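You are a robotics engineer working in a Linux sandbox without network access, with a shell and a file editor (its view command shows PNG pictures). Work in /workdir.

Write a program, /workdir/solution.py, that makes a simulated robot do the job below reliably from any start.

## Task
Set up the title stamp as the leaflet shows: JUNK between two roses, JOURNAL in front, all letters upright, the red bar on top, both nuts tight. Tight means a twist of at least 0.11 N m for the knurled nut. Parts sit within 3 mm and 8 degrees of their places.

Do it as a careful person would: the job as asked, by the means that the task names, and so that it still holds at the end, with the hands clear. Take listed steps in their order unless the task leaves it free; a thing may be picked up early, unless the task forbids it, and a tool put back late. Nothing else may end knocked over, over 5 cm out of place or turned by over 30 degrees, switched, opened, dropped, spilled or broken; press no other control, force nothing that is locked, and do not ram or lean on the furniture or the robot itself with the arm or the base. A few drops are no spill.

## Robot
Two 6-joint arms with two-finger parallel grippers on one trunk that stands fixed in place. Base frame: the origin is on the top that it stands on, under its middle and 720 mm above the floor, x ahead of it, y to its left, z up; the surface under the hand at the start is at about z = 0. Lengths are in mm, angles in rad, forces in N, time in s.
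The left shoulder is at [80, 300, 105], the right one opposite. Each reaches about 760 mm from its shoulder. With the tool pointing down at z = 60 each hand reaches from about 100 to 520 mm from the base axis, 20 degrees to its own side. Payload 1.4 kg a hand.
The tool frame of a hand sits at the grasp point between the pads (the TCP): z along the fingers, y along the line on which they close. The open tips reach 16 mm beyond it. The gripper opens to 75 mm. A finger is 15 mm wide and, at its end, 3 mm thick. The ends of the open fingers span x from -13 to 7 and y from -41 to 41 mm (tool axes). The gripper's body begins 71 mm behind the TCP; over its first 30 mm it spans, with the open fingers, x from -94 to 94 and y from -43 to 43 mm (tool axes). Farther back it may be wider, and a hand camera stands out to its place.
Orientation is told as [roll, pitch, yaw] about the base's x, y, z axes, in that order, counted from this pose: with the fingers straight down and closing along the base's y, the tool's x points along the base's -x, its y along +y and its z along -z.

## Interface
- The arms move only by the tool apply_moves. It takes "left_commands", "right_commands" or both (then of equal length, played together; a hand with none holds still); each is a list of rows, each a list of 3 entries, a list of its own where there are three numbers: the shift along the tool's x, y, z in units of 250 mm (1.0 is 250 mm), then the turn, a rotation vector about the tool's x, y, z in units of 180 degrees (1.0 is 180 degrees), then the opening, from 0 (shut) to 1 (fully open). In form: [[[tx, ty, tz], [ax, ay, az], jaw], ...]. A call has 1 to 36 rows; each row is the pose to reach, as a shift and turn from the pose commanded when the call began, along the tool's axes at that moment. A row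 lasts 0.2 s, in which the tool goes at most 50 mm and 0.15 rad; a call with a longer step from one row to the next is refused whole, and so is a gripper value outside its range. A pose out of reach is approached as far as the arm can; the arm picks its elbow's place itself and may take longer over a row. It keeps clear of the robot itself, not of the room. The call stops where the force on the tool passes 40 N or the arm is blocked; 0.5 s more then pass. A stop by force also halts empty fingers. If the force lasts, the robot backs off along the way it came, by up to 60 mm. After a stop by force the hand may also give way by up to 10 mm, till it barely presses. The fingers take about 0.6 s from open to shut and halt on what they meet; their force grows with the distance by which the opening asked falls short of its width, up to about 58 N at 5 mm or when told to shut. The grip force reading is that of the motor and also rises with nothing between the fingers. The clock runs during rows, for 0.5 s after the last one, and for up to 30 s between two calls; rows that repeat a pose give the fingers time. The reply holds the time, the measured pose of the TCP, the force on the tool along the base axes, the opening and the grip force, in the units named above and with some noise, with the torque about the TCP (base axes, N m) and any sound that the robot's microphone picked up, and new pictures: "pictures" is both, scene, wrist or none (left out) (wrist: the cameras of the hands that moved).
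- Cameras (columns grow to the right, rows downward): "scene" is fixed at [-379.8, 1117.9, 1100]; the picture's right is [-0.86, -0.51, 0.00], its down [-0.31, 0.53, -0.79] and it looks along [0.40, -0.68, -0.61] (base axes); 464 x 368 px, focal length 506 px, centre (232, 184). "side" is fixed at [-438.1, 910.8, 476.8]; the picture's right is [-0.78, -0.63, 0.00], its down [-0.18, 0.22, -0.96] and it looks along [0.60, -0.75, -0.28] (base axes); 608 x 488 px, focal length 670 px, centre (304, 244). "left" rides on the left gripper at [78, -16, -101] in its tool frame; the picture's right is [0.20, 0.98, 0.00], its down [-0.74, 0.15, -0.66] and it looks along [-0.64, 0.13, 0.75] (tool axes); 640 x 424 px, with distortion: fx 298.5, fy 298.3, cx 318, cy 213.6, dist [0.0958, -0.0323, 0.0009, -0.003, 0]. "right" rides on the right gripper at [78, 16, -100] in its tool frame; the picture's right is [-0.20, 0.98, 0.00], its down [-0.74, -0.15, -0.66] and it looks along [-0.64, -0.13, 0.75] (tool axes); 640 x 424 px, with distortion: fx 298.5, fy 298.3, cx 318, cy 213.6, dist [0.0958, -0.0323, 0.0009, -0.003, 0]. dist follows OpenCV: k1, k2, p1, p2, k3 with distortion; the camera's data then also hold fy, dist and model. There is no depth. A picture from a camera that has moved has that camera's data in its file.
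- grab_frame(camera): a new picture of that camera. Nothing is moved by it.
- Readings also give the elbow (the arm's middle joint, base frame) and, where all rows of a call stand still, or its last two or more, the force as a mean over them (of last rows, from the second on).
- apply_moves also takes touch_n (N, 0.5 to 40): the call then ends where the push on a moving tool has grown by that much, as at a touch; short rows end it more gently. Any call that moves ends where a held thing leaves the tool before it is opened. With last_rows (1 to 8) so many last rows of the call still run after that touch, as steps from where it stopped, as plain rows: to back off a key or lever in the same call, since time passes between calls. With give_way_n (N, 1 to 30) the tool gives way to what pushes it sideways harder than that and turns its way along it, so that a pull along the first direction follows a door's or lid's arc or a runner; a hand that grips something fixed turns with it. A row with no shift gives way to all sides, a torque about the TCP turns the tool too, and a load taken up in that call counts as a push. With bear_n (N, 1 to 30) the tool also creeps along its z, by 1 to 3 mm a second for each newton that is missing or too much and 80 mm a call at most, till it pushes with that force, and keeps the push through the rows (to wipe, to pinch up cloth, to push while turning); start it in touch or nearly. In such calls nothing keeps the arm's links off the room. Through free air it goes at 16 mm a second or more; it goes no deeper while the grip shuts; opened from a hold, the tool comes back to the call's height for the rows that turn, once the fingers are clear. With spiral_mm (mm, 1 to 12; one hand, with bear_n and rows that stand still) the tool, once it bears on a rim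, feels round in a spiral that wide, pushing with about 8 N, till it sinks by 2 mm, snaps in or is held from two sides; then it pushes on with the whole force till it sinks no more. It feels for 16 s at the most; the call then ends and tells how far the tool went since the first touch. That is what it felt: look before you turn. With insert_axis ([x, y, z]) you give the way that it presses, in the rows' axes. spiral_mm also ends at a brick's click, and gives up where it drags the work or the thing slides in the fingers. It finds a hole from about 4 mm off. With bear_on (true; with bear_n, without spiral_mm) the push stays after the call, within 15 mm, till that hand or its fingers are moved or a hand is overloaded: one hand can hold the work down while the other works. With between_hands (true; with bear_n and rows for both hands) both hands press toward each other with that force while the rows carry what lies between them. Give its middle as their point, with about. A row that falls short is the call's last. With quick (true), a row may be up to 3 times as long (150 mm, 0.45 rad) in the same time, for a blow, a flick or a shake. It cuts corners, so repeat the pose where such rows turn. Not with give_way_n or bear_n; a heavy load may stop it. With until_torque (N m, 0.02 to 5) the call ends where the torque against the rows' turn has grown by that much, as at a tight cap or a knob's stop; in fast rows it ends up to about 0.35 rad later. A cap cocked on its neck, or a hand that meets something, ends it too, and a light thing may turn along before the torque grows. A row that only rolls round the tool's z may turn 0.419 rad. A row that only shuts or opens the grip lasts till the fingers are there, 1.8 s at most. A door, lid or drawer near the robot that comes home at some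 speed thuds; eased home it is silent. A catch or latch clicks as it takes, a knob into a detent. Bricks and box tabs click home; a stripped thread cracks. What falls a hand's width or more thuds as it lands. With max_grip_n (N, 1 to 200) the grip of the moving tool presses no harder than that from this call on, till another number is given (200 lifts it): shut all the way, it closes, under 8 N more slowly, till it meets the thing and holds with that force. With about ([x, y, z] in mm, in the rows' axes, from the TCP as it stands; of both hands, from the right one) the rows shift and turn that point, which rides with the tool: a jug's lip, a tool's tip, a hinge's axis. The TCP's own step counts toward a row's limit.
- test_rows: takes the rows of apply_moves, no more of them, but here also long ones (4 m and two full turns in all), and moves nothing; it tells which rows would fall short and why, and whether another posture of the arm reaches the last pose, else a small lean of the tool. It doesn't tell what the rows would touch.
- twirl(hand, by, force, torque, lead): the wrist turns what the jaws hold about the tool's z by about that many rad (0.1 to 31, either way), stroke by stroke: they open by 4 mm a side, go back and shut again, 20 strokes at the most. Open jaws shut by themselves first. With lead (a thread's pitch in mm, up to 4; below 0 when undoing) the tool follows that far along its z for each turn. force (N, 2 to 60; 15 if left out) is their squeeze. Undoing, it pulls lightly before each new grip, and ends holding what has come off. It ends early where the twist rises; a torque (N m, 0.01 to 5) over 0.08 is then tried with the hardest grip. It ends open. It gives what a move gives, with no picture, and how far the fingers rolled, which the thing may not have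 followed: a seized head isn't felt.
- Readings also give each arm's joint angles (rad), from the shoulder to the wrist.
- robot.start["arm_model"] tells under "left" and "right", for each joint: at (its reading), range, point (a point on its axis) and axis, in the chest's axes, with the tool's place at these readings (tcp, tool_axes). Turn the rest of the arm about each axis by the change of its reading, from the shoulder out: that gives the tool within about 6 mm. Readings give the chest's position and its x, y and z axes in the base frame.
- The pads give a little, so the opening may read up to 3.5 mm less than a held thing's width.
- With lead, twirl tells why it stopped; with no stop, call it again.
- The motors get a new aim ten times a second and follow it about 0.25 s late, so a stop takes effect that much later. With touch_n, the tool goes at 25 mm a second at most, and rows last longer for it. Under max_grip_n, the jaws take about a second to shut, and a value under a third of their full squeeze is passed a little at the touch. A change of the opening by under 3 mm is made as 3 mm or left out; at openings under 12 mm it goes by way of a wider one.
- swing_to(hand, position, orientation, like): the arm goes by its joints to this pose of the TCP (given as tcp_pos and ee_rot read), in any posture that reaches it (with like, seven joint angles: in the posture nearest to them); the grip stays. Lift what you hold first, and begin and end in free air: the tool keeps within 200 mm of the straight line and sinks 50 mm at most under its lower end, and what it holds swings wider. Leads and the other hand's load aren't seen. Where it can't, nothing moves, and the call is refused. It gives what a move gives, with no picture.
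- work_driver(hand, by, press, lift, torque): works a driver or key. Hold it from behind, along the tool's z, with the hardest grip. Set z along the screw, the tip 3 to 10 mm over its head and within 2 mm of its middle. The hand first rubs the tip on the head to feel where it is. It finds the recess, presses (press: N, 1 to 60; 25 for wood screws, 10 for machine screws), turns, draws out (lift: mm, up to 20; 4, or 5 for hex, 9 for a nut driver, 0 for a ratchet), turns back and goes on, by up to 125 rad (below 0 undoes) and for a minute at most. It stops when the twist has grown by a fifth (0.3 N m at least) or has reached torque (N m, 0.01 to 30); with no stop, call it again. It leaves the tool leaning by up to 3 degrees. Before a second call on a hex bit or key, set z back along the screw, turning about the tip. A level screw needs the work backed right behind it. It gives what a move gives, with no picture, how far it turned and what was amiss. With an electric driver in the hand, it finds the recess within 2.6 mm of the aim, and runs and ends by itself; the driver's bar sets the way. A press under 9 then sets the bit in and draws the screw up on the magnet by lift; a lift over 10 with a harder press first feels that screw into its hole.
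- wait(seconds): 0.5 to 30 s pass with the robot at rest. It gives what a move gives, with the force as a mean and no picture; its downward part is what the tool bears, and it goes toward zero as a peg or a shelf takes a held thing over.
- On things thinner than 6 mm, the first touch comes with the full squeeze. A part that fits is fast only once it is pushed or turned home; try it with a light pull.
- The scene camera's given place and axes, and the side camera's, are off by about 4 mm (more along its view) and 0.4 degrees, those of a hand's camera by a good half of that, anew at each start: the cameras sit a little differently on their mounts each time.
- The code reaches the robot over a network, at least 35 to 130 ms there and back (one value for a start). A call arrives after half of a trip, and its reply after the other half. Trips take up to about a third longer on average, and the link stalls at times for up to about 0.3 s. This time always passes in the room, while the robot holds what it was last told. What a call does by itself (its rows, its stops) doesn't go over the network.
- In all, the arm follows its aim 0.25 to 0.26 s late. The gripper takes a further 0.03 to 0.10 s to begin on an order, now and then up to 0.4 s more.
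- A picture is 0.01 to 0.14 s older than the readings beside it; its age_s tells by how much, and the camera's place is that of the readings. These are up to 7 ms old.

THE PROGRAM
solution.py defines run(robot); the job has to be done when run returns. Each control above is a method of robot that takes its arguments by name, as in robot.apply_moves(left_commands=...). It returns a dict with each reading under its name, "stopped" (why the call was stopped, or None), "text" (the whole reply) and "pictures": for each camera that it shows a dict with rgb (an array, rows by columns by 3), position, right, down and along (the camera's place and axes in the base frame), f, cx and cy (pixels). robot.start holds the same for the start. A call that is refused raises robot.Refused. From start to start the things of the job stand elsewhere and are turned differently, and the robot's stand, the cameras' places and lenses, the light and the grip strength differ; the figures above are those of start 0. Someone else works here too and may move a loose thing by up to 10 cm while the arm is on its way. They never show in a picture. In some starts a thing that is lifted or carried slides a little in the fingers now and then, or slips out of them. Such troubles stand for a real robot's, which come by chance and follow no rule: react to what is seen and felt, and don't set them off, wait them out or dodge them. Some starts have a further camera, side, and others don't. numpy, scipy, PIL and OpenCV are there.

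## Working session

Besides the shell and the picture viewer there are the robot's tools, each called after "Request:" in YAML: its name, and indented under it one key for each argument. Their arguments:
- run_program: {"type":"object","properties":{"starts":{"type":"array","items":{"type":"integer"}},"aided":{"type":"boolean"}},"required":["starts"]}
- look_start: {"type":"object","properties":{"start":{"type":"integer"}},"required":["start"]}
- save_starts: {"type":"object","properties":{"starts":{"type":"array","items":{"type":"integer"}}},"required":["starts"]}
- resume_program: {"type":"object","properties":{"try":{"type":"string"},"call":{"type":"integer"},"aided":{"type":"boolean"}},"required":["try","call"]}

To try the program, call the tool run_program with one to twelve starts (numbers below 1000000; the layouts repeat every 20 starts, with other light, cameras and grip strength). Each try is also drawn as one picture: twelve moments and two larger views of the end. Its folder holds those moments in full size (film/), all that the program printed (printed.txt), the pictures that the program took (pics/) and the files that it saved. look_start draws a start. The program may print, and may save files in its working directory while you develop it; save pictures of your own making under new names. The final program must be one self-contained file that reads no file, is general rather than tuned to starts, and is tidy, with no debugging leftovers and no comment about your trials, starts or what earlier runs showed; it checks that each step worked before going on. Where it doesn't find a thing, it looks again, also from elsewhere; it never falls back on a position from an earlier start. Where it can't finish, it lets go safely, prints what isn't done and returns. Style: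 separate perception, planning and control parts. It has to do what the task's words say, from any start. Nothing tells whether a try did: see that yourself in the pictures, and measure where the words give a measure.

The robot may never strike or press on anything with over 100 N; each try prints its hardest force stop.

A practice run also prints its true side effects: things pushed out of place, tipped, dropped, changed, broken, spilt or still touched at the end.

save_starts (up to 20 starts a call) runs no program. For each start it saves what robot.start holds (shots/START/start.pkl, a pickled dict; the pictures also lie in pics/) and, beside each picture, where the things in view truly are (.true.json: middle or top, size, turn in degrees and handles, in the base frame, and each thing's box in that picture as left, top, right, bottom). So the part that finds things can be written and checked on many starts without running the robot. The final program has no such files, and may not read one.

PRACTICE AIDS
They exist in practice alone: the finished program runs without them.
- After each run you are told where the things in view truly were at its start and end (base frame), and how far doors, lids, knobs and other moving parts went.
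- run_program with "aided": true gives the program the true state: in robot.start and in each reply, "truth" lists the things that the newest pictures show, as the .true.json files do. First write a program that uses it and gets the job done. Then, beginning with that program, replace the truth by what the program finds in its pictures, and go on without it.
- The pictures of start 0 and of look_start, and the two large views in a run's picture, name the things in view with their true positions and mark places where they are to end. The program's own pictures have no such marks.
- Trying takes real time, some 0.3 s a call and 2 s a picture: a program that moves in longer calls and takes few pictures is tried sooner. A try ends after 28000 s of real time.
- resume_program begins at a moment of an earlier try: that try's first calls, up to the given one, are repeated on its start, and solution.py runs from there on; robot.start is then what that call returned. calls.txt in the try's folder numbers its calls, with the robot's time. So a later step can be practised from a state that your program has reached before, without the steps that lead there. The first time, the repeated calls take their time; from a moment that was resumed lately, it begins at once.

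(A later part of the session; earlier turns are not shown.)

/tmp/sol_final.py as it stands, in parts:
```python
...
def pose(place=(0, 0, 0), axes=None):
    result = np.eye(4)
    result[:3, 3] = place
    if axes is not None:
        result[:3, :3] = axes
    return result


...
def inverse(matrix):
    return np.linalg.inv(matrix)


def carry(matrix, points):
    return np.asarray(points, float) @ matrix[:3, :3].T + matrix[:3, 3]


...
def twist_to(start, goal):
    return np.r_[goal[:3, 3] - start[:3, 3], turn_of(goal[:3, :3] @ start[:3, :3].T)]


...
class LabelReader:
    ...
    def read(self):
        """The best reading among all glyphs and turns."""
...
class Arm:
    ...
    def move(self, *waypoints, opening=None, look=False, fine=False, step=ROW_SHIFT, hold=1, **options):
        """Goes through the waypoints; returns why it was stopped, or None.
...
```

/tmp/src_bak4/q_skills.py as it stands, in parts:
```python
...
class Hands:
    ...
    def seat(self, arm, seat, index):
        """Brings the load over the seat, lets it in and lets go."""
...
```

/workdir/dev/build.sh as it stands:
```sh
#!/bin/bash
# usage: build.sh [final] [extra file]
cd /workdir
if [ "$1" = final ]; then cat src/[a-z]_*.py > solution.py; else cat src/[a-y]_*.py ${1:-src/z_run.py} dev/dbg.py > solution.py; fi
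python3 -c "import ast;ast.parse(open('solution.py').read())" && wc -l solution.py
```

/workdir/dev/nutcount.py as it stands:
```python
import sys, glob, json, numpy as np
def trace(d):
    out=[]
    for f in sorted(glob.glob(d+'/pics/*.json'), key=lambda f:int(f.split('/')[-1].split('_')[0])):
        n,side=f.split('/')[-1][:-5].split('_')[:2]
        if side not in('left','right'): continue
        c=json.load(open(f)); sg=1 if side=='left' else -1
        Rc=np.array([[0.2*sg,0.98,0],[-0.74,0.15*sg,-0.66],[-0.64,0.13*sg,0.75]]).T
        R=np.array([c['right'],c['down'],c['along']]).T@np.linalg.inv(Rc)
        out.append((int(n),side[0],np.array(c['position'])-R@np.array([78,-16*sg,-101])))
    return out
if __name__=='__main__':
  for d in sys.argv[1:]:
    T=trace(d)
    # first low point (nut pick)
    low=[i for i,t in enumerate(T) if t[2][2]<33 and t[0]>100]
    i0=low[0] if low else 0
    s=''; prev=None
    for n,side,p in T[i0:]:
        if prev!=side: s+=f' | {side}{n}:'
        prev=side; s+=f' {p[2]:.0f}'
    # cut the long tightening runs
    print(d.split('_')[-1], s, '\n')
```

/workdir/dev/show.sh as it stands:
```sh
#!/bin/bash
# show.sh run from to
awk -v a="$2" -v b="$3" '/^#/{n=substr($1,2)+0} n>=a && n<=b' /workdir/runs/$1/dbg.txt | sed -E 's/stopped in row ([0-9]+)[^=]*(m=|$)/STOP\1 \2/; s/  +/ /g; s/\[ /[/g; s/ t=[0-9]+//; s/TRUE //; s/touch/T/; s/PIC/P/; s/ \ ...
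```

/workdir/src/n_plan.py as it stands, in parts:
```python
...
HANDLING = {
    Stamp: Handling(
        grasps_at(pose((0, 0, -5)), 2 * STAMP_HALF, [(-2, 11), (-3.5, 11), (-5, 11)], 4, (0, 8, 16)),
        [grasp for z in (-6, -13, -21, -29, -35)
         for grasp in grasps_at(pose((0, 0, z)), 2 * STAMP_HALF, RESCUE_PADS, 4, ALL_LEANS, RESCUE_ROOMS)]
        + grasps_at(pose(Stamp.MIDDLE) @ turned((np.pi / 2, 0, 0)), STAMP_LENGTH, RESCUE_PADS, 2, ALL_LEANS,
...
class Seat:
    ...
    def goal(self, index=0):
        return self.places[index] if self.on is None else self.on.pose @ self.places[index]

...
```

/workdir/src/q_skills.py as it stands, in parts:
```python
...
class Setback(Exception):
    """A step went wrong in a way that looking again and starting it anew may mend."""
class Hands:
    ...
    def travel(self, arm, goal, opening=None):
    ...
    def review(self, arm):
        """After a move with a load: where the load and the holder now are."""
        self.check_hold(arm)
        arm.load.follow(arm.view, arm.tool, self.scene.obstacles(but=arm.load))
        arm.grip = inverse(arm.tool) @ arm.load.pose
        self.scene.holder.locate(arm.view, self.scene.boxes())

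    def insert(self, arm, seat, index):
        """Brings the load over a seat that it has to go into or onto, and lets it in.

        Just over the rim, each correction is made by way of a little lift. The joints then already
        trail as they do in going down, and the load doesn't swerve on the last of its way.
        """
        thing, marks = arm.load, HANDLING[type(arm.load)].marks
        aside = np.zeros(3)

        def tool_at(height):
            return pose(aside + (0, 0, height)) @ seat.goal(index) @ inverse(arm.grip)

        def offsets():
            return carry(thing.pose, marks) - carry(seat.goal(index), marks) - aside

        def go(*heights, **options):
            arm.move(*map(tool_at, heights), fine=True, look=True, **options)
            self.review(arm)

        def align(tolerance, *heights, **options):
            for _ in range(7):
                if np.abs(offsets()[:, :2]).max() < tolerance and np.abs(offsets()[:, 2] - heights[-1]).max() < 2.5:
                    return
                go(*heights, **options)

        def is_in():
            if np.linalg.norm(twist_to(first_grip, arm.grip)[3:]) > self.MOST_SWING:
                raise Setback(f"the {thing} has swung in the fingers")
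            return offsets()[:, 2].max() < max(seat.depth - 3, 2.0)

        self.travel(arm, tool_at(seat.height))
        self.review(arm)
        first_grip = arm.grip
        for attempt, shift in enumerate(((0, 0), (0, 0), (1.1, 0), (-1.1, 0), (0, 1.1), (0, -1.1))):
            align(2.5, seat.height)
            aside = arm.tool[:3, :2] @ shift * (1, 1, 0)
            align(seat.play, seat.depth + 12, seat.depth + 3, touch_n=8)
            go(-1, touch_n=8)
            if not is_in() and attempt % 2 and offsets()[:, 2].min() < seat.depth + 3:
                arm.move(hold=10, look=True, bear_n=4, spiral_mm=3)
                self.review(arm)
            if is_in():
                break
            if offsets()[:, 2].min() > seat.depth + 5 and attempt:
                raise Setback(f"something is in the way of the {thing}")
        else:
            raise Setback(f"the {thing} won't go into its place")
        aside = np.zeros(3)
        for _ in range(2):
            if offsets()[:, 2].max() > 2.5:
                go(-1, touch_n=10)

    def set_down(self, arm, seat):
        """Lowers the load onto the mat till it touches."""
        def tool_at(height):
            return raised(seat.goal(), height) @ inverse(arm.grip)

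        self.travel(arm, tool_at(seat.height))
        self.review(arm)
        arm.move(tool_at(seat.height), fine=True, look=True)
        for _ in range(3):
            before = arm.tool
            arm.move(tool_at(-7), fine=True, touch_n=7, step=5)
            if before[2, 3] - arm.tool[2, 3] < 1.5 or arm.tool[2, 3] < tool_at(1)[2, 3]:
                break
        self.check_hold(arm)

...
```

```bash
cd /workdir && grep -h "spira" runs/0*/dbg.txt | sed -E 's/F=\[[^]]*\]//' | cut -c1-330 | head -50; grep -h "spira" runs/0*/dbg.txt | wc -l
```

```text
#284 t=603 r bear_ spira PIC [ 0.  78.7 81.8] y=61 [ -0.2 -10.1]  w=21.4  {'the right tool went since the first touch': [0.4, 0.1, 0.0]}  m=[ 0.2 81.  63.5] TRUE d=[-0.2 -2.   1. ] tilt 0 vs 0
#292 t=629 r bear_ spira PIC [-0.3 78.9 81.6] y=60 [ -0.8 -10.4]  w=21.4  {'the right tool went since the first touch': [0.1, 0.0, 0.0]}  m=[ 0.1 81.2 63.3] TRUE d=[ 0.  -2.3  1.2] tilt 1 vs 1
#306 t=658 r bear_ spira PIC [-69.5 117.5  24.7] y=60 [ -0.2 -10.6]  w=21.4  {'right hand out of reach, approached as far as the arm can': "row 1, 3, 4, 5, 6, 7, 8, 9, 10 (row 1: the arm would meet the robot's body; short by 0.0 mm and 0.0 rad)"} REACH m=[-69.2 120.    6.4] TRUE d=[ 0.3 -2.   2.1] tilt 1 vs 0
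#46 t=93 r bear_ spira PIC [ 0.8 45.2 75.5] y=-0 [0.5 4.8]  w=13.3  {'the right tool went since the first touch': [0.0, -0.4, 0.1]}  m=[ 3.3 45.9 28.9] TRUE d=[ 4.1 -0.6 18.1] tilt 8 vs 5
#65 t=134 r bear_ spira PIC [ 2.8 44.7 75.5] y=-1 [0.3 3.7]  w=13.3  {'the right tool went since the first touch': [-0.7, -0.4, 0.0]}  m=[ 6.3 45.1 29. ] TRUE d=[ 3.5  0.1 18. ] tilt 9 vs 3
#219 t=409 l bear_ spira PIC [19.4 -1.  90.8] y=-91 [-0.4  0.8]  w=13.3  {'the left tool went since the first touch': [0.9, 0.2, 0.0]}  m=[19.3 -1.  43.8] TRUE d=[ 0.7 -1.6  4.2] tilt 1 vs 1
#461 t=906 r bear_ spira PIC [-5.4 -0.6 86.7] y=0 [0.5 3. ]  w=21.8  {'the right tool went since the first touch': [-1.2, 0.3, -3.2]}  m=[ -6.9  82.1  54.7  -6.3 -81.9  54. ] TRUE d=[ 1.7 -0.1  1.6] tilt 19 vs 3
#523 t=1004 r bear_ spira PIC [  1.3 -81.3  85.3] y=31 [-1.   1.4]  w=21.8  {'the right tool went since the first touch': [-0.1, 0.4, -0.1]}  m=[ -0.2 -82.2  66.9] TRUE d=[2.1 0.  0.6] tilt 5 vs 2
#533 t=1022 r bear_ spira PIC [ -1.4 -82.6  77.1] y=31 [-1.2 -0.4]  w=21.8 stopped in row 10 (right hand): it sank and bears again, or is held from two sides; the co {'the right tool went since the first touch': [-1.8, -1.0, -8.2]}  m=[ -2.4 -83.2  58.7] TRUE d=[1.5 0.2 0.8] tilt 0 vs 1
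#153 t=271 l bear_ spira PIC [-21.9  40.7  67.4] y=-67 [-0.1 -0.5]  w=13.3  {'the left tool went since the first touch': [0.0, 0.4, -0.1]}  m=[-20.8  37.7  20.6] TRUE d=[-0.2  0.1  0.4] tilt 1 vs 1
#162 t=298 l bear_ spira PIC [-22.   39.8  67.3] y=-66 [0.  0.5]  w=13.3  {'the left tool went since the first touch': [0.1, -1.2, -1.2]}  m=[-21.1  37.5  20.5] TRUE d=[-0.   0.6  0.5] tilt 0 vs 0
#307 t=519 r bear_ spira PIC [-4.1  1.9 90.2] y=1 [-3.1 -0.2]  w=21.7 stopped in row 10 (right hand): it sank and bears again, or is held from two sides; the co {'the right tool went since the first touch': [-2.0, 2.3, -8.1]}  m=[ -4.4  81.9  50.7  -2.  -81.8  60.5] TRUE d=[ 0.2 -0.1  1.4] tilt 7 vs 3
#507 t=816 r bear_ spira PIC [  1.1 -80.6  80.8] y=60 [0.1 0.2]  w=21.3  {'the right tool went since the first touch': [-0.1, -0.1, -1.8]}  m=[  0.4 -81.7  61. ] TRUE d=[-0.4 -0.3 -1.5] tilt 0 vs 0
#163 t=332 l bear_ spira PIC [-22.5  41.4  69.2] y=-75 [0.1 0.3]  w=13.3  {'the left tool went since the first touch': [0.1, 0.5, 0.1]}  m=[-21.9  39.6  21.7] TRUE d=[-0.1  0.5  0.3] tilt 1 vs 0
#178 t=365 l bear_ spira PIC [-21.3  40.3  68.8] y=-76 [ 1.6 -0.4]  w=13.3  {'the left tool went since the first touch': [-0.4, 0.0, -0.1]}  m=[-19.4  38.2  21.3] TRUE d=[0.  0.9 0.7] tilt 2 vs 2
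#245 t=446 l bear_ spira PIC [-0.  81.3 75.8] y=-60 [0.6 0.4]  w=21.6  {'the left tool went since the first touch': [2.1, -1.5, -5.6]}  m=[ 0.3 81.2 58.2] TRUE d=[-0.3 -0.1  1.3] tilt 0 vs 1
#119 t=235 l bear_ spira PIC [-24.9  42.3  69.6] y=-68 [0.6 0.3]  w=13.2  {'the left tool went since the first touch': [-0.6, 0.3, 0.0]}  m=[-23.6  40.2  21.5] TRUE d=[-0.3 -0.1  0.5] tilt 0 vs 0
#126 t=259 l bear_ spira PIC [-23.   42.2  69.4] y=-68 [ 0.8 -0.1]  w=13.2  {'the left tool went since the first touch': [-0.5, 0.4, 0.0]}  m=[-21.5  39.8  21.3] TRUE d=[-0.3  0.2  0.7] tilt 1 vs 1
#144 t=266 l bear_ spira PIC [-22.4  40.5  68.3] y=-72 [ 0.6 -0.4]  w=13.2  {'the left tool went since the first touch': [-0.4, 0.0, -0.2]}  m=[-21.   37.7  19.7] TRUE d=[0.2 0.2 0.3] tilt 1 vs 1
#159 t=298 l bear_ spira PIC [-22.3  40.4  68.4] y=-71 [ 0.5 -0.3]  w=13.2  {'the left tool went since the first touch': [-0.2, -0.2, 0.0]}  m=[-21.   37.8  19.7] TRUE d=[0.2 0.2 0.3] tilt 1 vs 0
#388 t=683 r bear_ spira PIC [ -0.7 -83.1  77.2] y=29 [2.7 2.1]  w=21.8  {'the right tool went since the first touch': [2.2, 0.5, -5.5]}  m=[  0.  -81.7  58.4] TRUE d=[ 0.7 -0.2  1.1] tilt 0 vs 3
#228 t=430 l bear_ spira PIC [-2.2 83.6 81.9] y=-60 [0.2 0.4]  w=21.7  {'the left tool went since the first touch': [-0.1, 0.2, 0.0]}  m=[-2.1 83.6 64.2] TRUE d=[0.2 0.4 0.3] tilt 1 vs 0
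#247 t=468 l bear_ spira PIC [-1.9 83.5 81.8] y=-60 [-0.6  0.1]  w=21.7  {'the left tool went since the first touch': [0.6, 0.8, 0.0]}  m=[-1.9 83.3 64.1] TRUE d=[-0.1 -0.3  0.4] tilt 0 vs 0
#285 t=536 l bear_ spira PIC [-1.1 83.1 84.5] y=-60 [ 0.1 -0.4]  w=21.4  {'the left tool went since the first touch': [0.3, 0.3, 0.0]}  m=[-0.9 82.6 67.3] TRUE d=[-0.1  1.4 -6.8] tilt 21 vs 0
#304 t=574 l bear_ spira PIC [-1.5 82.8 84.4] y=-60 [ 0.6 -0.2]  w=21.4  {'the left tool went since the first touch': [-0.3, 0.2, 0.0]}  m=[-1.1 82.4 67.3] TRUE d=[ 0.2  0.6 -6.8] tilt 21 vs 0
#332 t=623 l bear_ spira PIC [75.5 88.7 25.8] y=-61 [0.3 0.1]  w=21.4  {'the left tool went since the first touch': [0.1, 0.2, 0.1]}  m=[75.7 88.4  8.7] TRUE d=[-0.7  1.6 -2.2] tilt 1 vs 0
#337 t=645 l bear_ spira PIC [76.2 88.5 25.9] y=-61 [ 1.7 -0.6]  w=21.4  {'the left tool went since the first touch': [-0.1, -0.3, 0.2]}  m=[76.9 88.2  8.8] TRUE d=[-0.8  1.8 -2.3] tilt 1 vs 1
#76 t=151 l bear_ spira PIC [19.  -0.8 76.6] y=-89 [1.1 1.5]  w=13.2  {'the left tool went since the first touch': [-0.8, 0.1, -0.5]}  m=[19.8 -1.2 29.8] TRUE d=[ 0.5 -0.3  0.2] tilt 2 vs 2
#109 t=212 r bear_ spira PIC [ 13.7 -30.8  82.5] y=-1 [0.6 1.2]  w=13.2  {'the right tool went since the first touch': [-0.4, 0.1, -0.1]}  m=[ 17.8 -30.4  35.4] TRUE d=[-0.2  0.6  0.6] tilt 1 vs 1
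#69 t=139 l bear_ spira PIC [ 21.5 -18.2  61. ] y=-90 [  0.2 -13.6]  w=13.2 stopped in row 10 (left hand): it sank and bears again, or is held from two sides; the com {'the left tool went since the first touch': [0.6, -3.2, -7.5]}  m=[ 21.4 -29.   15.2] TRUE d=[ 0.5 -0.1 -0.1] tilt 6 vs 6
#98 t=196 r bear_ spira PIC [ 19.3 -36.9  95.2] y=89 [-0.1  0.8]  w=13.2  {'the right tool went since the first touch': [-0.5, 0.6, 0.1]}  m=[ 19.5 -32.3  47.4] TRUE d=[ 0.5 -0.   0.6] tilt 1 vs 1
#74 t=150 r bear_ spira PIC [19.5 -8.7 80.1] y=-1 [ 0.5 -9.6]  w=13.3  {'the right tool went since the first touch': [-1.2, 0.3, -0.6]}  m=[25.6 -8.4 32.1] TRUE d=[-1.1  0.5  6.9] tilt 2 vs 1
#330 t=487 l bear_ spira PIC [-1.1 84.1 79. ] y=-61 [-0.3 -0.5]  w=21.6  {'the left tool went since the first touch': [0.6, -0.8, -5.2]}  m=[-0.1 82.1 59.1] TRUE d=[ 0.2 -0.2  0.4] tilt 0 vs 1
#389 t=825 r bear_ spira PIC [-1.4 80.  82.6] y=60 [-0.6 -0.3]  w=22.9  {'the right tool went since the first touch': [0.1, -0.1, 0.0]}  m=[-1.1 80.2 64.1] TRUE d=[ 0.1 -0.2  0.4] tilt 2 vs 1
#405 t=861 r bear_ spira PIC [-0.1 82.1 76.4] y=60 [ 0.3 -0.5]  w=22.9  {'the right tool went since the first touch': [0.0, -0.2, -1.1]}  m=[ 0.1 82.5 57.9] TRUE d=[-0.1 -0.5  1.6] tilt 0 vs 0
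#971 t=3140 l bear_ spira PIC [-1.5 83.3 81.2] y=-61 [ 0.6 -0.4]  w=21.7  {'the left tool went since the first touch': [-0.3, 0.1, 0.0]}  m=[-0.9 82.5 63.5] TRUE d=[-0.1  0.5  1. ] tilt 1 vs 1
#986 t=3174 l bear_ spira PIC [-1.1 84.3 81.1] y=-60 [ 0.6 -0.3]  w=21.7  {'the left tool went since the first touch': [0.0, 0.4, 0.0]}  m=[-0.5 83.6 63.4] TRUE d=[-0.4  0.4  1.1] tilt 1 vs 1
#1002 t=3210 l bear_ spira PIC [-2.9 86.4 81. ] y=-59 [-0.1 -0.4]  w=21.7  {'the left tool went since the first touch': [0.8, 0.6, 0.0]}  m=[-2.5 85.6 63.3] TRUE d=[-0.5  0.4  1.2] tilt 0 vs 0
#1166 t=3476 r bear_ spira PIC [ -1.9 -82.5  82.8] y=31 [0.3 1. ]  w=23.0  {'the right tool went since the first touch': [-0.1, 0.4, 0.1]}  m=[ -3.1 -83.1  64.1] TRUE d=[-0.   0.   0.4] tilt 1 vs 1
#676 t=1203 l bear_ spira PIC [-0.4 80.5 82.4] y=-61 [1.3 3.8]  w=21.3  {'the left tool went since the first touch': [-0.5, -0.2, 0.0]}  m=[-0.9 82.4 62.7] TRUE d=[-0.9  0.6  1.8] tilt 3 vs 1
#687 t=1224 l bear_ spira PIC [ 1.2 78.2 77.1] y=-60 [1.3 5.5]  w=21.3 stopped in row 10 (left hand): it sank and bears again, or is held from two sides; the com {'the left tool went since the first touch': [1.2, -2.4, -5.2]}  m=[ 0.3 80.6 57.5] TRUE d=[-1.3  1.6  2. ] tilt 0 vs 2
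#323 t=618 l bear_ spira PIC [-0.3 84.6 81.5] y=-60 [-0.7  0. ]  w=23.0  {'the left tool went since the first touch': [0.8, 0.5, 0.0]}  m=[ 0.1 83.5 63.6] TRUE d=[-0.2  0.5  0.9] tilt 1 vs 1
#285 t=520 l bear_ spira PIC [-1.5 84.7 81.2] y=-61 [0.4 0.4]  w=21.6  {'the left tool went since the first touch': [-0.2, 0.0, 0.0]}  m=[-1.  84.1 63.6] TRUE d=[0.1 1.  0.9] tilt 1 vs 0
#600 t=925 r bear_ spira PIC [  0.1 -82.5  83.6] y=61 [0.1 1.7]  w=21.7  {'the right tool went since the first touch': [0.2, 0.1, 0.1]}  m=[ -0.4 -83.2  64.4] TRUE d=[-0.7 -1.   0.1] tilt 1 vs 2
#270 t=465 l bear_ spira PIC [-0.1 81.6 76.4] y=-61 [0.9 0.2]  w=21.7  {'the left tool went since the first touch': [-0.1, -0.1, -1.3]}  m=[-0.1 82.2 57.8] TRUE d=[ 0.1 -0.2  1.7] tilt 0 vs 1
#127 t=207 l bear_ spira PIC [-1.3 84.1 84.3] y=-62 [ 0.  -9.2]  w=21.7  {'the left tool went since the first touch': [-0.2, -0.4, -0.1]}  m=[-0.2 81.8 67.1] 
#138 t=239 l bear_ spira PIC [-0.2 83.3 84.4] y=-61 [-0.  -7.3]  w=21.7  {'the left tool went since the first touch': [-0.8, 1.5, 0.0]}  m=[ 0.6 81.5 67. ] 
#449 t=989 r bear_ spira PIC [ -4.2 -82.   80.2] y=30 [-1.1 -1.9]  w=21.7 stopped in row 10 (right hand): it sank and bears again, or is held from two sides; the co {'the right tool went since the first touch': [-5.4, 1.5, -5.5]}  m=[ -4.  -82.3  61.1] 
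#63 t=116 r bear_ spira PIC [ 1.3  2.9 96.4] y=89 [  0.6 -20.3]  w=21.7  {'the right tool went since the first touch': [0.1, 2.6, -0.2]}  m=[  1.9  87.1  65.2   0.1 -76.9  64.8] 
#167 t=292 l bear_ spira PIC(nofit) [-2.1 81.  76. ] y=-61 [  1.1 -30.8]  w=21.5  {'the left tool went since the first touch': [-0.1, -0.4, -0.6]}  m=[-1.1 79.9 62.4] 
67
```

```bash
cd /workdir && python3 dev/nutcount.py runs/029_start1114 | fold -w 200; cat dev/nutstat.py | head -40
```

```text
start1114  | l498: 24 23 24 24 47 108 89 85 85 85 85 86 86 82 109 87 85 85 85 82 81 107 110 86 85 85 86 86 86 86 81 107 110 90 84 85 86 86 87 87 81 81 107 109 87 86 85 87 86 86 86 82 109 88 86 81 81 3
1 33 50 130 129 132 48 23 22 47 108 88 84 84 84 84 84 81 107 110 87 85 84 81 81 105 108 88 84 84 84 84 84 85 81 108 88 84 85 85 85 85 81 81 105 110 85 84 85 81 107 86 84 86 86 85 86 85 81 81 32 32 47 
128 129 131 52 24 24 24 45 108 87 84 85 85 85 82 110 111 89 88 88 87 83 82 107 111 91 87 87 87 87 87 88 83 109 113 89 82 82 107 111 90 86 87 88 88 88 82 110 91 85 87 87 87 87 88 83 82 36 37 51 131 131
 131 50 23 22 46 108 87 76 103 98 82 77 80 77 80 80 80 80 80 79 79 78 77 77 79 78 78 78 76 77 77 77 78 77 77 75 75 76 76 76 76 76 76 103 | r808: 52 49 27 23 24 24 48 109 89 86 87 88 88 83 114 93 89 90
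 90 90 91 91 84 84 113 115 90 91 90 91 91 85 112 123 130 132 130 130 130 129 | l857: 62 33 34 56 41 41 60 127 128 128 48 23 24 26 25 24 48 40 43 58 126 128 129 48 22 21 46 106 111 87 85 86 87 88 85 87
 77 105 | r908: 95 77 76 74 74 76 78 76 75 76 75 76 76 75 75 75 73 72 74 72 72 73 72 72 72 71 71 71 71 72 71 74 70 71 71 97 

import sys, glob, pickle, numpy as np, cv2
sys.path.insert(0,'/workdir/dev')
from solution_final_v1 import *
out=[]
for f in sys.argv[2:]:
    try: D=pickle.load(open(f,'rb'))
    except Exception as e: print(f,e); continue
    L=[e for e in D['log'] if 'side' in e]
    seqs=[];cur=[]
    for e in L:
        if e.get('load')=='knurled nut':
            cur.append(e)
        elif cur: seqs.append(cur); cur=[]
    for s in seqs:
        rows=[]
        for e in s:
            if e['camera'] is None: continue
            nut=[t for t in e['things'] if t['held']][0]['pose']
            m=carry(nut,(0,0,-11))
            if abs(m[0])>10 or abs(abs(m[1])-82)>10 or m[2]<50: continue
            p=e['r']['pictures'][e['side']]
            rows.append(dict(n=e['n'],m=m,nut=nut,kw={k:v for k,v in e['kw'].items() if 'commands' not in k},stopped=e['r']['stopped'],holder=e['holder'],side=e['side'],
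                 camera=e['camera'],mount=e['mount'],tool=e['tool'],command=e['command'],r={k:v for k,v in e['r'].items() if k not in('pictures','truth')},pic=p if m[2]>80 else None,
                 things=[(t['cls'],t['pose']) for t in e['things']]))
        if rows: out.append((f.split('/')[1],rows))
pickle.dump(out,open(sys.argv[1],'wb')); print(len(out))
```

```bash
cd /workdir && python3 - <<'EOF'
import re
p='src/q_skills.py'
s=open(p).read()
a=s.index('    def insert(self, arm, seat, index):'); b=s.index('    def set_down(self, arm, seat):')
new='''    def insert(self, arm, seat, index):
        """Brings the load over a seat that it has to go into or onto, and lets it in.

        Just over the rim, each correction is made by way of a little lift. The joints then already
        trail as they do in going down, and the load doesn't swerve on the last of its way.
        What may have begun to go in is pressed on: drawn out, it could take the holder along.
        """
        thing, marks = arm.load, HANDLING[type(arm.load)].marks
        aside = np.zeros(3)

        def tool_at(height):
            return pose(aside + (0, 0, height)) @ seat.goal(index) @ inverse(arm.grip)

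        def offsets(grip):
            return carry(arm.tool @ grip, marks) - carry(seat.goal(index), marks) - aside

        def heights():
            return offsets(arm.grip)[:, 2]

        def go(*levels, **options):
            arm.move(*map(tool_at, levels), fine=True, look=True, **options)
            self.review(arm)

        def align(tolerance, *levels, **options):
            for _ in range(7):
                if np.abs(offsets(arm.grip)[:, :2]).max() < tolerance and np.abs(heights() - levels[-1]).max() < 2.5:
                    return
                go(*levels, **options)
                if heights().max() < seat.depth:
                    return

        def is_in():
            return all(offsets(grip)[:, 2].max() < max(seat.depth - 3, 2.5) for grip in (grip_above, arm.grip))

        self.travel(arm, tool_at(seat.height))
        self.review(arm)
        first_grip = arm.grip
        for attempt, shift in enumerate(((0, 0), (0, 0), (1.1, 0), (-1.1, 0), (0, 1.1), (0, -1.1))):
            align(2.5, seat.height)
            if np.linalg.norm(twist_to(first_grip, arm.grip)[3:]) > self.MOST_SWING:
                raise Setback(f"the {thing} has swung in the fingers")
            aside = arm.tool[:3, :2] @ shift * (1, 1, 0)
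            align(seat.play, seat.depth + 12, seat.depth + 3, touch_n=8)
            grip_above = arm.grip
            go(-1, touch_n=8)
            if not is_in() and heights().min() < seat.depth + (3 if attempt % 2 else -1.5):
                arm.move(hold=10, look=True, bear_n=4, spiral_mm=3)
                self.review(arm)
            if is_in():
                break
            if heights().min() > seat.depth + 5 and attempt:
                raise Setback(f"something is in the way of the {thing}")
        else:
            raise Setback(f"the {thing} won't go into its place")
        aside = np.zeros(3)
        for _ in range(2):
            if heights().max() > 2.5:
                go(-1, touch_n=10)

'''
open(p,'w').write(s[:a]+new+s[b:])
EOF
python3 dev/lint.py; dev/build.sh
```

```text
never read: ['_', 'run']
unused in inherit 914 {'former'}
unused in follow 983 {'obstacles', 'tool'}
long: [] trailing: []
end '"The title stamp is set up.")\n' suspicious: ['truth']
2516 solution.py
```

```bash
cd /workdir && grep -n -i "truth" src/*.py dev/solution_final_v1.py; cat dev/lint.py | tail -12
```

```text
src/d_kit.py:87:    """Kalman filter for how one arm's readings differ from the truth.
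dev/solution_final_v1.py:575:    """Kalman filter for how one arm's readings differ from the truth.
        u=st-used-{'_','self'}
        if u: print('unused in',f.name,f.lineno,u)
print('long:',[i+1 for i,l in enumerate(lines) if len(l)>120],'trailing:',[i+1 for i,l in enumerate(lines) if l!=l.rstrip()])
for i,l in enumerate(lines):
    if l.startswith('# ====') and not lines[i-1].startswith('#'):
        k=0
        while lines[i-1-k]=='':k+=1
        if k!=2: print('blank lines before header',i+1,k)
for a,b in zip(t.body,t.body[1:]):
    if isinstance(a,(ast.FunctionDef,ast.ClassDef)) or isinstance(b,(ast.FunctionDef,ast.ClassDef)):
        if lines[a.end_lineno:a.end_lineno+2]!=['',''] or lines[a.end_lineno+2]=='': print('spacing after',a.end_lineno)
print('end',repr(s[-30:]), 'suspicious:',re.findall(r'truth|open\(|pickle|dbg|start \d|trial\b',s))
```

Request:
run_program:
  starts: [1114,1119,1107,1118]

```text
start 1114: the program ran to its end; ended at 830 s after 612 calls; force stops 0; side effects: none; picture: runs/034_start1114/film.png
truly, at the start (base frame, mm): rose stamp middle [260.0, 325.0, 27.0], turned -90.0 degrees; letter j stamp middle [200.0, 325.0, 27.0], turned -90.0 degrees; letter u stamp middle [200.0, -265.0, 27.0], turned 0.0 degrees; letter n stamp middle [200.0, 225.0, 27.0], turned 0.0 degrees; letter k stamp middle [260.0, -265.0, 27.0], turned -90.0 degrees; rose stamp middle [200.0, -165.0, 27.0], turned -180.0 degrees; letter j stamp middle [200.0, -215.0, 27.0], turned -90.0 degrees; letter o stamp middle [200.0, 275.0, 27.0], turned -90.0 degrees; letter u stamp middle [260.0, 175.0, 27.0], turned -180.0 degrees; letter r stamp middle [260.0, -115.0, 27.0], turned -90.0 degrees; letter n stamp middle [260.0,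 275.0, 27.0], turned 0.0 degrees; letter a stamp middle [200.0, 175.0, 27.0], turned -90.0 degrees; letter l stamp middle [260.0, -165.0, 27.0], turned -90.0 degrees; pressure bar middle [359.0, 33.0, 29.0], turned -98.0 degrees; knurled nut middle [330.0, 186.0, 12.0], turned -90.0 degrees; knurled nut middle [331.0, -107.0, 12.0], turned -19.0 degrees
truly, at the end (base frame, mm): rose stamp middle [246.0, 78.0, 27.0], turned 180.0 degrees; letter j stamp middle [204.0, 87.0, 27.0], turned -90.0 degrees; letter u stamp middle [204.0, 49.0, 27.0], turned -90.0 degrees; letter k stamp middle [246.0, 1.0, 27.0], turned -90.0 degrees; rose stamp middle [246.0, -18.0, 27.0], turned 180.0 degrees; letter j stamp middle [246.0, 58.0, 27.0], turned -90.0 degrees; letter o stamp middle [204.0, 68.0, 27.0], turned -90.0 degrees; letter u stamp middle [246.0, 39.0, 27.0], turned -90.0 degrees; letter r stamp middle [204.0, 30.0, 27.0], turned -90.0 degrees; letter n stamp middle [246.0, 20.0, 27.0], turned -90.0 degrees; letter l stamp middle [204.0, -27.0, 27.0], turned -90.0 degrees; pressure bar middle [225.0, 29.0, 65.0], turned -90.0 degrees; knurled nut middle [226.0, 112.0, 59.0], turned -157.0 degrees; knurled nut middle [225.0, -52.0, 59.0], turned 2.0 degrees; letter m stamp middle [260.0, -215.0, 27.0], turned 180.0 degrees; letter e stamp middle [260.0, 225.0, 27.0], turned -90.0 degrees
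The title stamp is set up.

start 1119: the program ran to its end; ended at 847 s after 456 calls; force stops 0; side effects: none; picture: runs/034_start1119/film.png
truly, at the start (base frame, mm): rose stamp middle [310.0, 275.0, 27.0], turned -90.0 degrees; letter j stamp middle [250.0, 275.0, 27.0], turned -90.0 degrees; letter u stamp middle [250.0, -315.0, 27.0], turned 0.0 degrees; letter n stamp middle [250.0, 175.0, 27.0], turned 0.0 degrees; letter k stamp middle [310.0, -315.0, 27.0], turned -90.0 degrees; rose stamp middle [250.0, -215.0, 27.0], turned -180.0 degrees; letter j stamp middle [250.0, -265.0, 27.0], turned -90.0 degrees; letter o stamp middle [250.0, 225.0, 27.0], turned -90.0 degrees; letter u stamp middle [310.0, 125.0, 27.0], turned -180.0 degrees; letter r stamp middle [310.0, -165.0, 27.0], turned -90.0 degrees; letter n stamp middle [310.0, 225.0, 27.0], turned 0.0 degrees; letter a stamp middle [250.0, 125.0, 27.0], turned -90.0 degrees; letter l stamp middle [310.0, -215.0, 27.0], turned -90.0 degrees; pressure bar middle [385.0, -20.0, 31.0], turned -90.0 degrees; knurled nut middle [370.0, 148.0, 12.0], turned -104.0 degrees; knurled nut middle [361.0, -158.0, 12.0], turned -2.0 degrees
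truly, at the end (base frame, mm): rose stamp middle [296.0, 27.0, 27.0], turned 180.0 degrees; letter j stamp middle [254.0, 37.0, 27.0], turned -90.0 degrees; letter u stamp middle [297.0, -11.0, 27.0], turned -90.0 degrees; letter n stamp middle [296.0, -30.0, 27.0], turned -90.0 degrees; letter k stamp middle [296.0, -49.0, 27.0], turned -90.0 degrees; rose stamp middle [296.0, -68.0, 27.0], turned 180.0 degrees; letter j stamp middle [296.0, 8.0, 27.0], turned -90.0 degrees; letter o stamp middle [254.0, 18.0, 27.0], turned -90.0 degrees; letter u stamp middle [255.0, -1.0, 27.0], turned -90.0 degrees; letter r stamp middle [254.0, -20.0, 27.0], turned -90.0 degrees; letter n stamp middle [254.0, -39.0, 27.0], turned -90.0 degrees; letter a stamp middle [254.0, -58.0, 27.0], turned -90.0 degrees; letter l stamp middle [254.0, -77.0, 27.0], turned -90.0 degrees; pressure bar middle [275.0, -21.0, 65.0], turned -90.0 degrees; knurled nut middle [276.0, 61.0, 59.0], turned -135.0 degrees; knurled nut middle [276.0, -103.0, 59.0], turned 23.0 degrees
The title stamp is set up.

start 1107: the program ran to its end; ended at 722 s after 394 calls; force stops 0; side effects: none; picture: runs/034_start1107/film.png
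truly, at the start (base frame, mm): rose stamp middle [310.0, 275.0, 27.0], turned -90.0 degrees; letter j stamp middle [250.0, 275.0, 27.0], turned -90.0 degrees; letter u stamp middle [250.0, -315.0, 27.0], turned 0.0 degrees; letter n stamp middle [250.0, 175.0, 27.0], turned 0.0 degrees; letter k stamp middle [310.0, -315.0, 27.0], turned -90.0 degrees; rose stamp middle [250.0, -215.0, 27.0], turned -180.0 degrees; letter j stamp middle [250.0, -265.0, 27.0], turned -90.0 degrees; letter o stamp middle [250.0, 225.0, 27.0], turned -90.0 degrees; letter u stamp middle [310.0, 125.0, 27.0], turned -180.0 degrees; letter r stamp middle [310.0, -165.0, 27.0], turned -90.0 degrees; letter n stamp middle [310.0, 225.0, 27.0], turned 0.0 degrees; letter a stamp middle [250.0, 125.0, 27.0], turned -90.0 degrees; letter l stamp middle [310.0, -215.0, 27.0], turned -90.0 degrees; pressure bar middle [397.0, 7.0, 31.0], turned 77.0 degrees; knurled nut middle [380.0, 136.0, 12.0], turned -90.0 degrees; knurled nut middle [380.0, -176.0, 12.0], turned -90.0 degrees
truly, at the end (base frame, mm): rose stamp middle [296.0, 27.0, 27.0], turned 180.0 degrees; letter j stamp middle [254.0, 37.0, 27.0], turned -90.0 degrees; letter u stamp middle [296.0, -11.0, 27.0], turned -90.0 degrees; letter n stamp middle [296.0, -30.0, 27.0], turned -90.0 degrees; letter k stamp middle [296.0, -49.0, 27.0], turned -90.0 degrees; letter j stamp middle [296.0, 8.0, 27.0], turned -90.0 degrees; letter o stamp middle [254.0, 18.0, 27.0], turned -90.0 degrees; letter u stamp middle [254.0, -1.0, 27.0], turned -90.0 degrees; letter n stamp middle [255.0, -39.0, 27.0], turned -90.0 degrees; letter a stamp middle [254.0, -58.0, 27.0], turned -90.0 degrees; letter l stamp middle [254.0, -78.0, 27.0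], turned -90.0 degrees; pressure bar middle [275.0, -21.0, 65.0], turned 90.0 degrees; knurled nut middle [276.0, 61.0, 59.0], turned -86.0 degrees; knurled nut middle [276.0, -103.0, 59.0], turned -36.0 degrees; letter m stamp middle [310.0, -265.0, 27.0], turned 180.0 degrees; letter s stamp middle [250.0, -165.0, 27.0], turned -90.0 degrees
The title stamp is set up.

start 1118: the program ran to its end; ended at 726 s after 404 calls; force stops 0; side effects: none; picture: runs/034_start1118/film.png
truly, at the start (base frame, mm): rose stamp middle [310.0, 275.0, 27.0], turned -90.0 degrees; letter j stamp middle [250.0, 275.0, 27.0], turned -90.0 degrees; letter u stamp middle [250.0, -315.0, 27.0], turned 0.0 degrees; letter n stamp middle [250.0, 175.0, 27.0], turned 0.0 degrees; letter k stamp middle [310.0, -315.0, 27.0], turned -90.0 degrees; rose stamp middle [250.0, -215.0, 27.0], turned -180.0 degrees; letter j stamp middle [250.0, -265.0, 27.0], turned -90.0 degrees; letter o stamp middle [250.0, 225.0, 27.0], turned -90.0 degrees; letter r stamp middle [310.0, -165.0, 27.0], turned -90.0 degrees; letter n stamp middle [310.0, 225.0, 27.0], turned 0.0 degrees; letter a stamp middle [250.0, 125.0, 27.0], turned -90.0 degrees; letter l stamp middle [310.0, -215.0, 27.0], turned -90.0 degrees; pressure bar middle [403.0, -37.0, 29.0], turned 62.0 degrees; knurled nut middle [390.0, 146.0, 12.0], turned -28.0 degrees; knurled nut middle [380.0, -176.0, 12.0], turned -90.0 degrees; letter m stamp middle [310.0, -265.0, 27.0], turned -180.0 degrees
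truly, at the end (base frame, mm): rose stamp middle [296.0, 28.0, 27.0], turned 180.0 degrees; letter j stamp middle [254.0, 37.0, 27.0], turned -90.0 degrees; letter u stamp middle [296.0, -10.0, 27.0], turned -90.0 degrees; letter k stamp middle [296.0, -49.0, 27.0], turned -90.0 degrees; rose stamp middle [295.0, -68.0, 27.0], turned -180.0 degrees; letter j stamp middle [296.0, 8.0, 27.0], turned -90.0 degrees; letter o stamp middle [253.0, 18.0, 27.0], turned -90.0 degrees; letter u stamp middle [254.0, -1.0, 27.0], turned -90.0 degrees; letter r stamp middle [254.0, -21.0, 27.0], turned -90.0 degrees; letter n stamp middle [296.0, -29.0, 27.0], turned -90.0 degrees; letter l stamp middle [253.0, -77.0, 27.0], turned -90.0 degrees; pressure bar middle [275.0, -21.0, 65.0], turned 90.0 degrees; knurled nut middle [275.0, 62.0, 59.0], turned 1.0 degrees; knurled nut middle [275.0, -102.0, 59.0], turned -39.0 degrees; letter m stamp middle [310.0, -265.0, 27.0], turned 180.0 degrees; letter s stamp middle [250.0, -165.0, 27.0], turned -90.0 degrees
The title stamp is set up.
```

```bash
cd /workdir && for d in runs/034*; do echo "== $d"; grep -E "SETBACK|NOTE|END" $d/dbg.txt | cut -c1-160; grep -c spira $d/dbg.txt; done; python3 dev/nutcount.py runs/034* | fold -w 200
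```

```text
== runs/034_start1107
END wall 821 cpu 41
0
== runs/034_start1114
SETBACK the knurled nut isn't where it was
NOTE found knurled nut at [ 67.  -73.1  11.5] tilt 0 missing 1>0 
END wall 939 cpu 65
0
== runs/034_start1118
END wall 788 cpu 42
0
== runs/034_start1119
SETBACK the pressure bar slipped out
NOTE found pressure bar at [62.5 -0.  37.1] tilt 33 missing 1>0 
NOTE found pressure bar at [ 108.3 -268.5   32.7] tilt 0 missing 1>0 
END wall 932 cpu 63
0
start1107  | l271: 24 23 45 101 89 86 78 104 97 83 78 82 84 83 78 81 82 83 82 82 82 82 80 79 79 79 79 79 79 79 78 78 77 77 77 104 | r359: 49 23 21 20 43 96 85 75 99 96 78 78 79 74 79 74 78 78 79 77 77
 76 77 77 75 75 76 76 74 74 74 73 74 74 73 73 100 

start1114  | l481: 25 25 47 99 88 87 87 86 86 87 87 78 105 100 82 82 76 81 76 80 81 81 81 79 79 79 80 77 77 76 76 76 77 77 77 76 76 76 102 | r568: 53 119 129 130 127 53 26 24 24 47 99 89 86 78 106 96 
79 76 77 79 78 78 77 75 76 76 76 75 75 75 74 74 75 73 74 74 74 75 75 76 74 74 73 72 73 73 74 99 

start1118  | l293: 21 21 43 100 87 86 85 85 77 102 96 82 74 80 74 79 81 82 80 79 79 79 79 78 77 77 77 78 76 76 75 75 76 102 | r376: 50 24 23 46 99 87 85 85 77 104 94 76 76 76 75 75 74 74 75 74 74 73 7
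2 73 72 72 72 71 70 70 98 

start1119  | l327: 25 26 27 27 50 103 106 92 90 89 90 91 88 91 83 107 105 86 85 81 84 82 84 84 83 85 85 85 83 82 83 83 83 84 82 81 81 82 83 79 80 77 80 81 107 | r422: 53 48 22 22 24 24 49 101 88 86 86
 78 105 98 80 77 78 76 77 78 76 77 79 77 77 77 76 76 76 76 75 75 75 74 74 74 74 72 73 73 100 
```

```bash
cd /workdir && awk '/^==/{print n, $0} /^#/{n=$1}' runs/034_start1114/dbg.txt | cut -c1-150; dev/show.sh 034_start1114 1 40 110
```

```text
#14 == rose stamp left [ 35.1 295.2  48. ] -> [21.  47.5 48. ] tilt 0>0 slant 0>0 w14+16 cost 0.9 holder [0. 0. 0.] wall 21
#29 == stamp J right [ -25.  -244.8   48. ] -> [20.7 28.4 48. ] tilt 0>0 slant 8>8 w14+16 cost 2.9 holder [-0.3 -0.1 -0. ] wall 48
#47 == stamp U left [ 35.  144.9  48. ] -> [75.  0. 48.] tilt 0>0 slant 0>0 w14+16 cost 6.8 holder [-0.1 -0.1  0.1] wall 102
#148 == stamp U left [75.  0. 48.] -> [20.6  9.5 48. ] tilt 0>0 slant 0>0 w14+16 cost 1.6 holder [-0.3 -0.   0.1] wall 121
#165 == stamp N left [ 34.6 244.8  48. ] -> [20.7 -9.7 48. ] tilt 0>0 slant 0>0 w14+16 cost 1.6 holder [-0.3 -0.1 -0.2] wall 151
#179 == stamp K right [  35.1 -295.2   48. ] -> [ 20.6 -28.8  48. ] tilt 0>0 slant 8>8 w14+16 cost 3.1 holder [-0.3 -0.2 -0.2] wall 170
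#196 == rose stamp right [ -25.  -194.9   48. ] -> [ 20.7 -47.6  48. ] tilt 0>0 slant 0>0 w14+16 cost 2.0 holder [-0.3 -0.1  0. ] wall 199
#212 == stamp J left [-25.1 295.4  48. ] -> [-21.4  56.9  48. ] tilt 0>0 slant 0>0 w14+16 cost 2.4 holder [-0.4 -0.1 -0. ] wall 227
#226 == stamp O left [-24.9 244.9  48. ] -> [-21.2  38.   48. ] tilt 0>0 slant 0>0 w14+16 cost 1.3 holder [-0.2  0.   0.1] wall 256
#243 == stamp U right [ -25.  -295.2   48. ] -> [ 75. -30.  48.] tilt 0>0 slant 0>0 w14+16 cost 7.5 holder [-0.2  0.   0.1] wall 317
#335 == stamp U left [ 75. -30.  48.] -> [-21.2  18.9  48. ] tilt 0>0 slant 0>0 w14+16 cost 1.5 holder [-0.2 -0.1 -0. ] wall 339
#350 == stamp R right [  35.1 -144.9   48. ] -> [-21.2   0.1  48. ] tilt 0>0 slant 0>0 w14+16 cost 2.0 holder [-0.2  0.1  0.1] wall 370
#365 == stamp N left [-25.1 194.9  48. ] -> [-21.2 -19.2  48. ] tilt 0>0 slant 0>0 w14+16 cost 5.9 holder [-0.2 -0.2 -0. ] wall 400
#382 == stamp A left [-25.1 145.   48. ] -> [-21.2 -37.8  48. ] tilt 0>0 slant 0>0 w14+16 cost 1.5 holder [-0.3  0.2  0.1] wall 432
#393 == stamp L right [  34.9 -195.    48. ] -> [-21.2 -56.9  48. ] tilt 0>0 slant 0>0 w14+16 cost 1.8 holder [-0.3  0.2  0.1] wall 451
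#413 == pressure bar right [130.6   3.2  17.9] -> [-0.2  0.1 53. ] tilt 14>0 slant 23>20 w22+16 cost 14.2 holder [-0.2  0.1 -0.1] wall 488
#434 == knurled nut left [105.  155.7  17. ] -> [-0.2 82.2 70.5] tilt 0>0 slant 0>0 w24+14 cost 1.0 holder [-0.2  0.2  0. ] wall 527
#517 == knurled nut right [ 106.  -137.1   17. ] -> [ -0.4 -82.4  70.5] tilt 0>0 slant 0>0 w24+14 cost 1.4 holder [-0.5 -0.4  0.1] wall 716
#524 == knurled nut right [ 67.  -73.1  17. ] -> [ -0.4 -82.4  70.5] tilt 0>0 slant 0>0 w24+14 cost 1.4 holder [-0.5 -0.4  0.1] wall 732
#1 l P(nofit) [270.8 109.5 150.4] y=-18 [-0.2 0.] F=[-2.7,1.5,-1.5] w=0.0 
#2 l [2.8 299.8 140.5] y=0 [0.6 -0.2] F=[2.2,0.3,0.6] w=0.0 
#3 r P(nofit) [269.3 -109.9 150.6] y=18 [0.3 -0.1] F=[-2.6,-1.7,-0.8] w=0.0 
#4 r P [-1.1 -170.3 129.6] y=1 [-0.7 0.1] F=[2.2,1.9,1.1] w=0.0 
#6 r P [4.4 -268.8 130.3] y=-1 [0.4 -0.3] F=[1.0,1.5,1.4] w=0.0 
#7 r P [100.9 -130.2 131.] y=0 [0.3 -0.3] F=[-1.6,-0.2,-1.4] w=0.0 
#8 r [-10.5 -343.3 141.] y=-3 [-0.3 -0.] F=[0.6,0.4,-0.3] w=0.0 
#9 l P [99.8 0.9 130.7] y=-0 [-2.1 -1.9] F=[-3.2,3.1,-1.9] w=0.0 
#10 l P [99.4 128.8 130.2] y=0 [-0.3 0.2] F=[3.2,-2.4,1.4] w=0.0 
#12 l P [2.5 168.8 131.1] y=-0 [-0.2 0.1] F=[1.8,-0.5,0.7] w=0.0 
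#14 l P [0.3 271. 129.7] y=0 [-0.2 -0.3] F=[1.8,-0.5,0.8] w=0.0 
== rose stamp left [35.1 295.2 48.] -> [21. 47.5 48.] tilt 0>0 slant 0>0 w14+16 cost 0.9 holder [0. 0. 0.] wal
#18 l P [29.9 294.3 77.7] y=1 [-0.2 0.4] F=[-2.0,-0.8,0.3] w=30.0 
#19 l T P [33.3 294.7 55.2] y=0 [-0. -0.3] F=[0.2,0.9,0.5] w=30.0 
#20 l P [33.2 295.1 54.9] y=-0 [-0. -0.2] F=[-0.4,-0.2,3.6] w=13.1 
#21 l P [35.1 295.4 103.2] y=-0 [0. -0.2] F=[1.2,0.1,-1.8] w=13.1 m=[37.2 295.4 54.3] 
#22 l P [21. 51. 103.4] y=-90 [0.4 -0.1] F=[-0.9,0.8,0.8] w=13.1 m=[21.3 49.1 54.5] 
#23 l T P [20.8 50.6 76.6] y=-90 [0.2 0.1] F=[0.0,-0.4,0.8] w=13.1 m=[21. 48.9 27.7] 
#24 l T P [21.5 48.6 72.8] y=-90 [0.3 -0.1] F=[-0.5,1.1,0.9] w=13.1 m=[21.7 46.7 23.9] 
#25 l T P [20.3 50.4 74.7] y=-90 [-0.2 -0.2] F=[-0.1,-1.2,0.7] w=13.1 m=[20.2 48.4 25.8] 
#26 l T P [21.1 49.5 73.3] y=-90 [-0.2 -0.2] F=[0.8,0.2,1.2] w=13.1 m=[21. 47.4 24.4] 
#27 l T P [21. 49.8 54.8] y=-90 [-0.1 -0.4] F=[-0.8,-0.5,0.6] w=13.1 STOP2 m=[20.9 47.5 5.9] 
#28 l [21.1 48.4 55.3] y=-90 [-0.2 -0.5] F=[-0.3,0.1,1.2] w=20.1 
#29 l P [22.3 48.7 81.6] y=-90 [-0.1 -0.4] F=[0.7,-1.0,-0.7] w=20.1 
== stamp J right [-25. -244.8 48.] -> [20.7 28.4 48.] tilt 0>0 slant 8>8 w14+16 cost 2.9 holder [-0.3 -0.1 -0.
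#32 l [1.5 298.1 138.1] y=-0 [0.1 -0.5] F=[-0.9,-0.3,-1.2] w=20.1 
#33 r P [-23.2 -254.4 79.] y=89 [-0.2 -7.4] F=[-0.3,0.0,1.7] w=30.0 
#34 r T P [-23.9 -252.1 51.4] y=91 [-0.1 -8.1] F=[-0.7,-0.2,0.3] w=30.0 
#35 r T P [-25.1 -250.1 52.] y=90 [0.1 -8.1] F=[0.8,0.1,-1.2] w=30.0 
#36 r P [-24.9 -249.9 52.7] y=90 [0.1 -8.2] F=[0.4,1.0,-0.2] w=13.1 
#37 r P [-23.9 -248.8 103.1] y=90 [-0.1 -8.3] F=[-1.3,-1.6,-2.0] w=13.1 m=[-23.8 -243. 56.5] 
#38 r P [24.9 22. 100.] y=90 [-0.1 -7.3] F=[-0.2,-0.6,0.9] w=13.1 m=[25. 26.9 53.3] 
#39 r P [21.7 21. 100.4] y=90 [-0.3 -7.8] F=[1.4,3.1,1.1] w=13.1 m=[22. 26.4 53.7] 
#40 r T P [19.5 21.4 73.3] y=90 [-0.1 -8.2] F=[1.7,1.4,0.7] w=13.1 m=[19.6 27.1 26.6] 
```

```bash
cd /workdir && dev/build.sh final && cp solution.py dev/solution_final_v2.py && rm -rf /tmp/src_bak8 && cp -r src /tmp/src_bak8 && cp -r src dev/src_v2
```

```text
2439 solution.py
```

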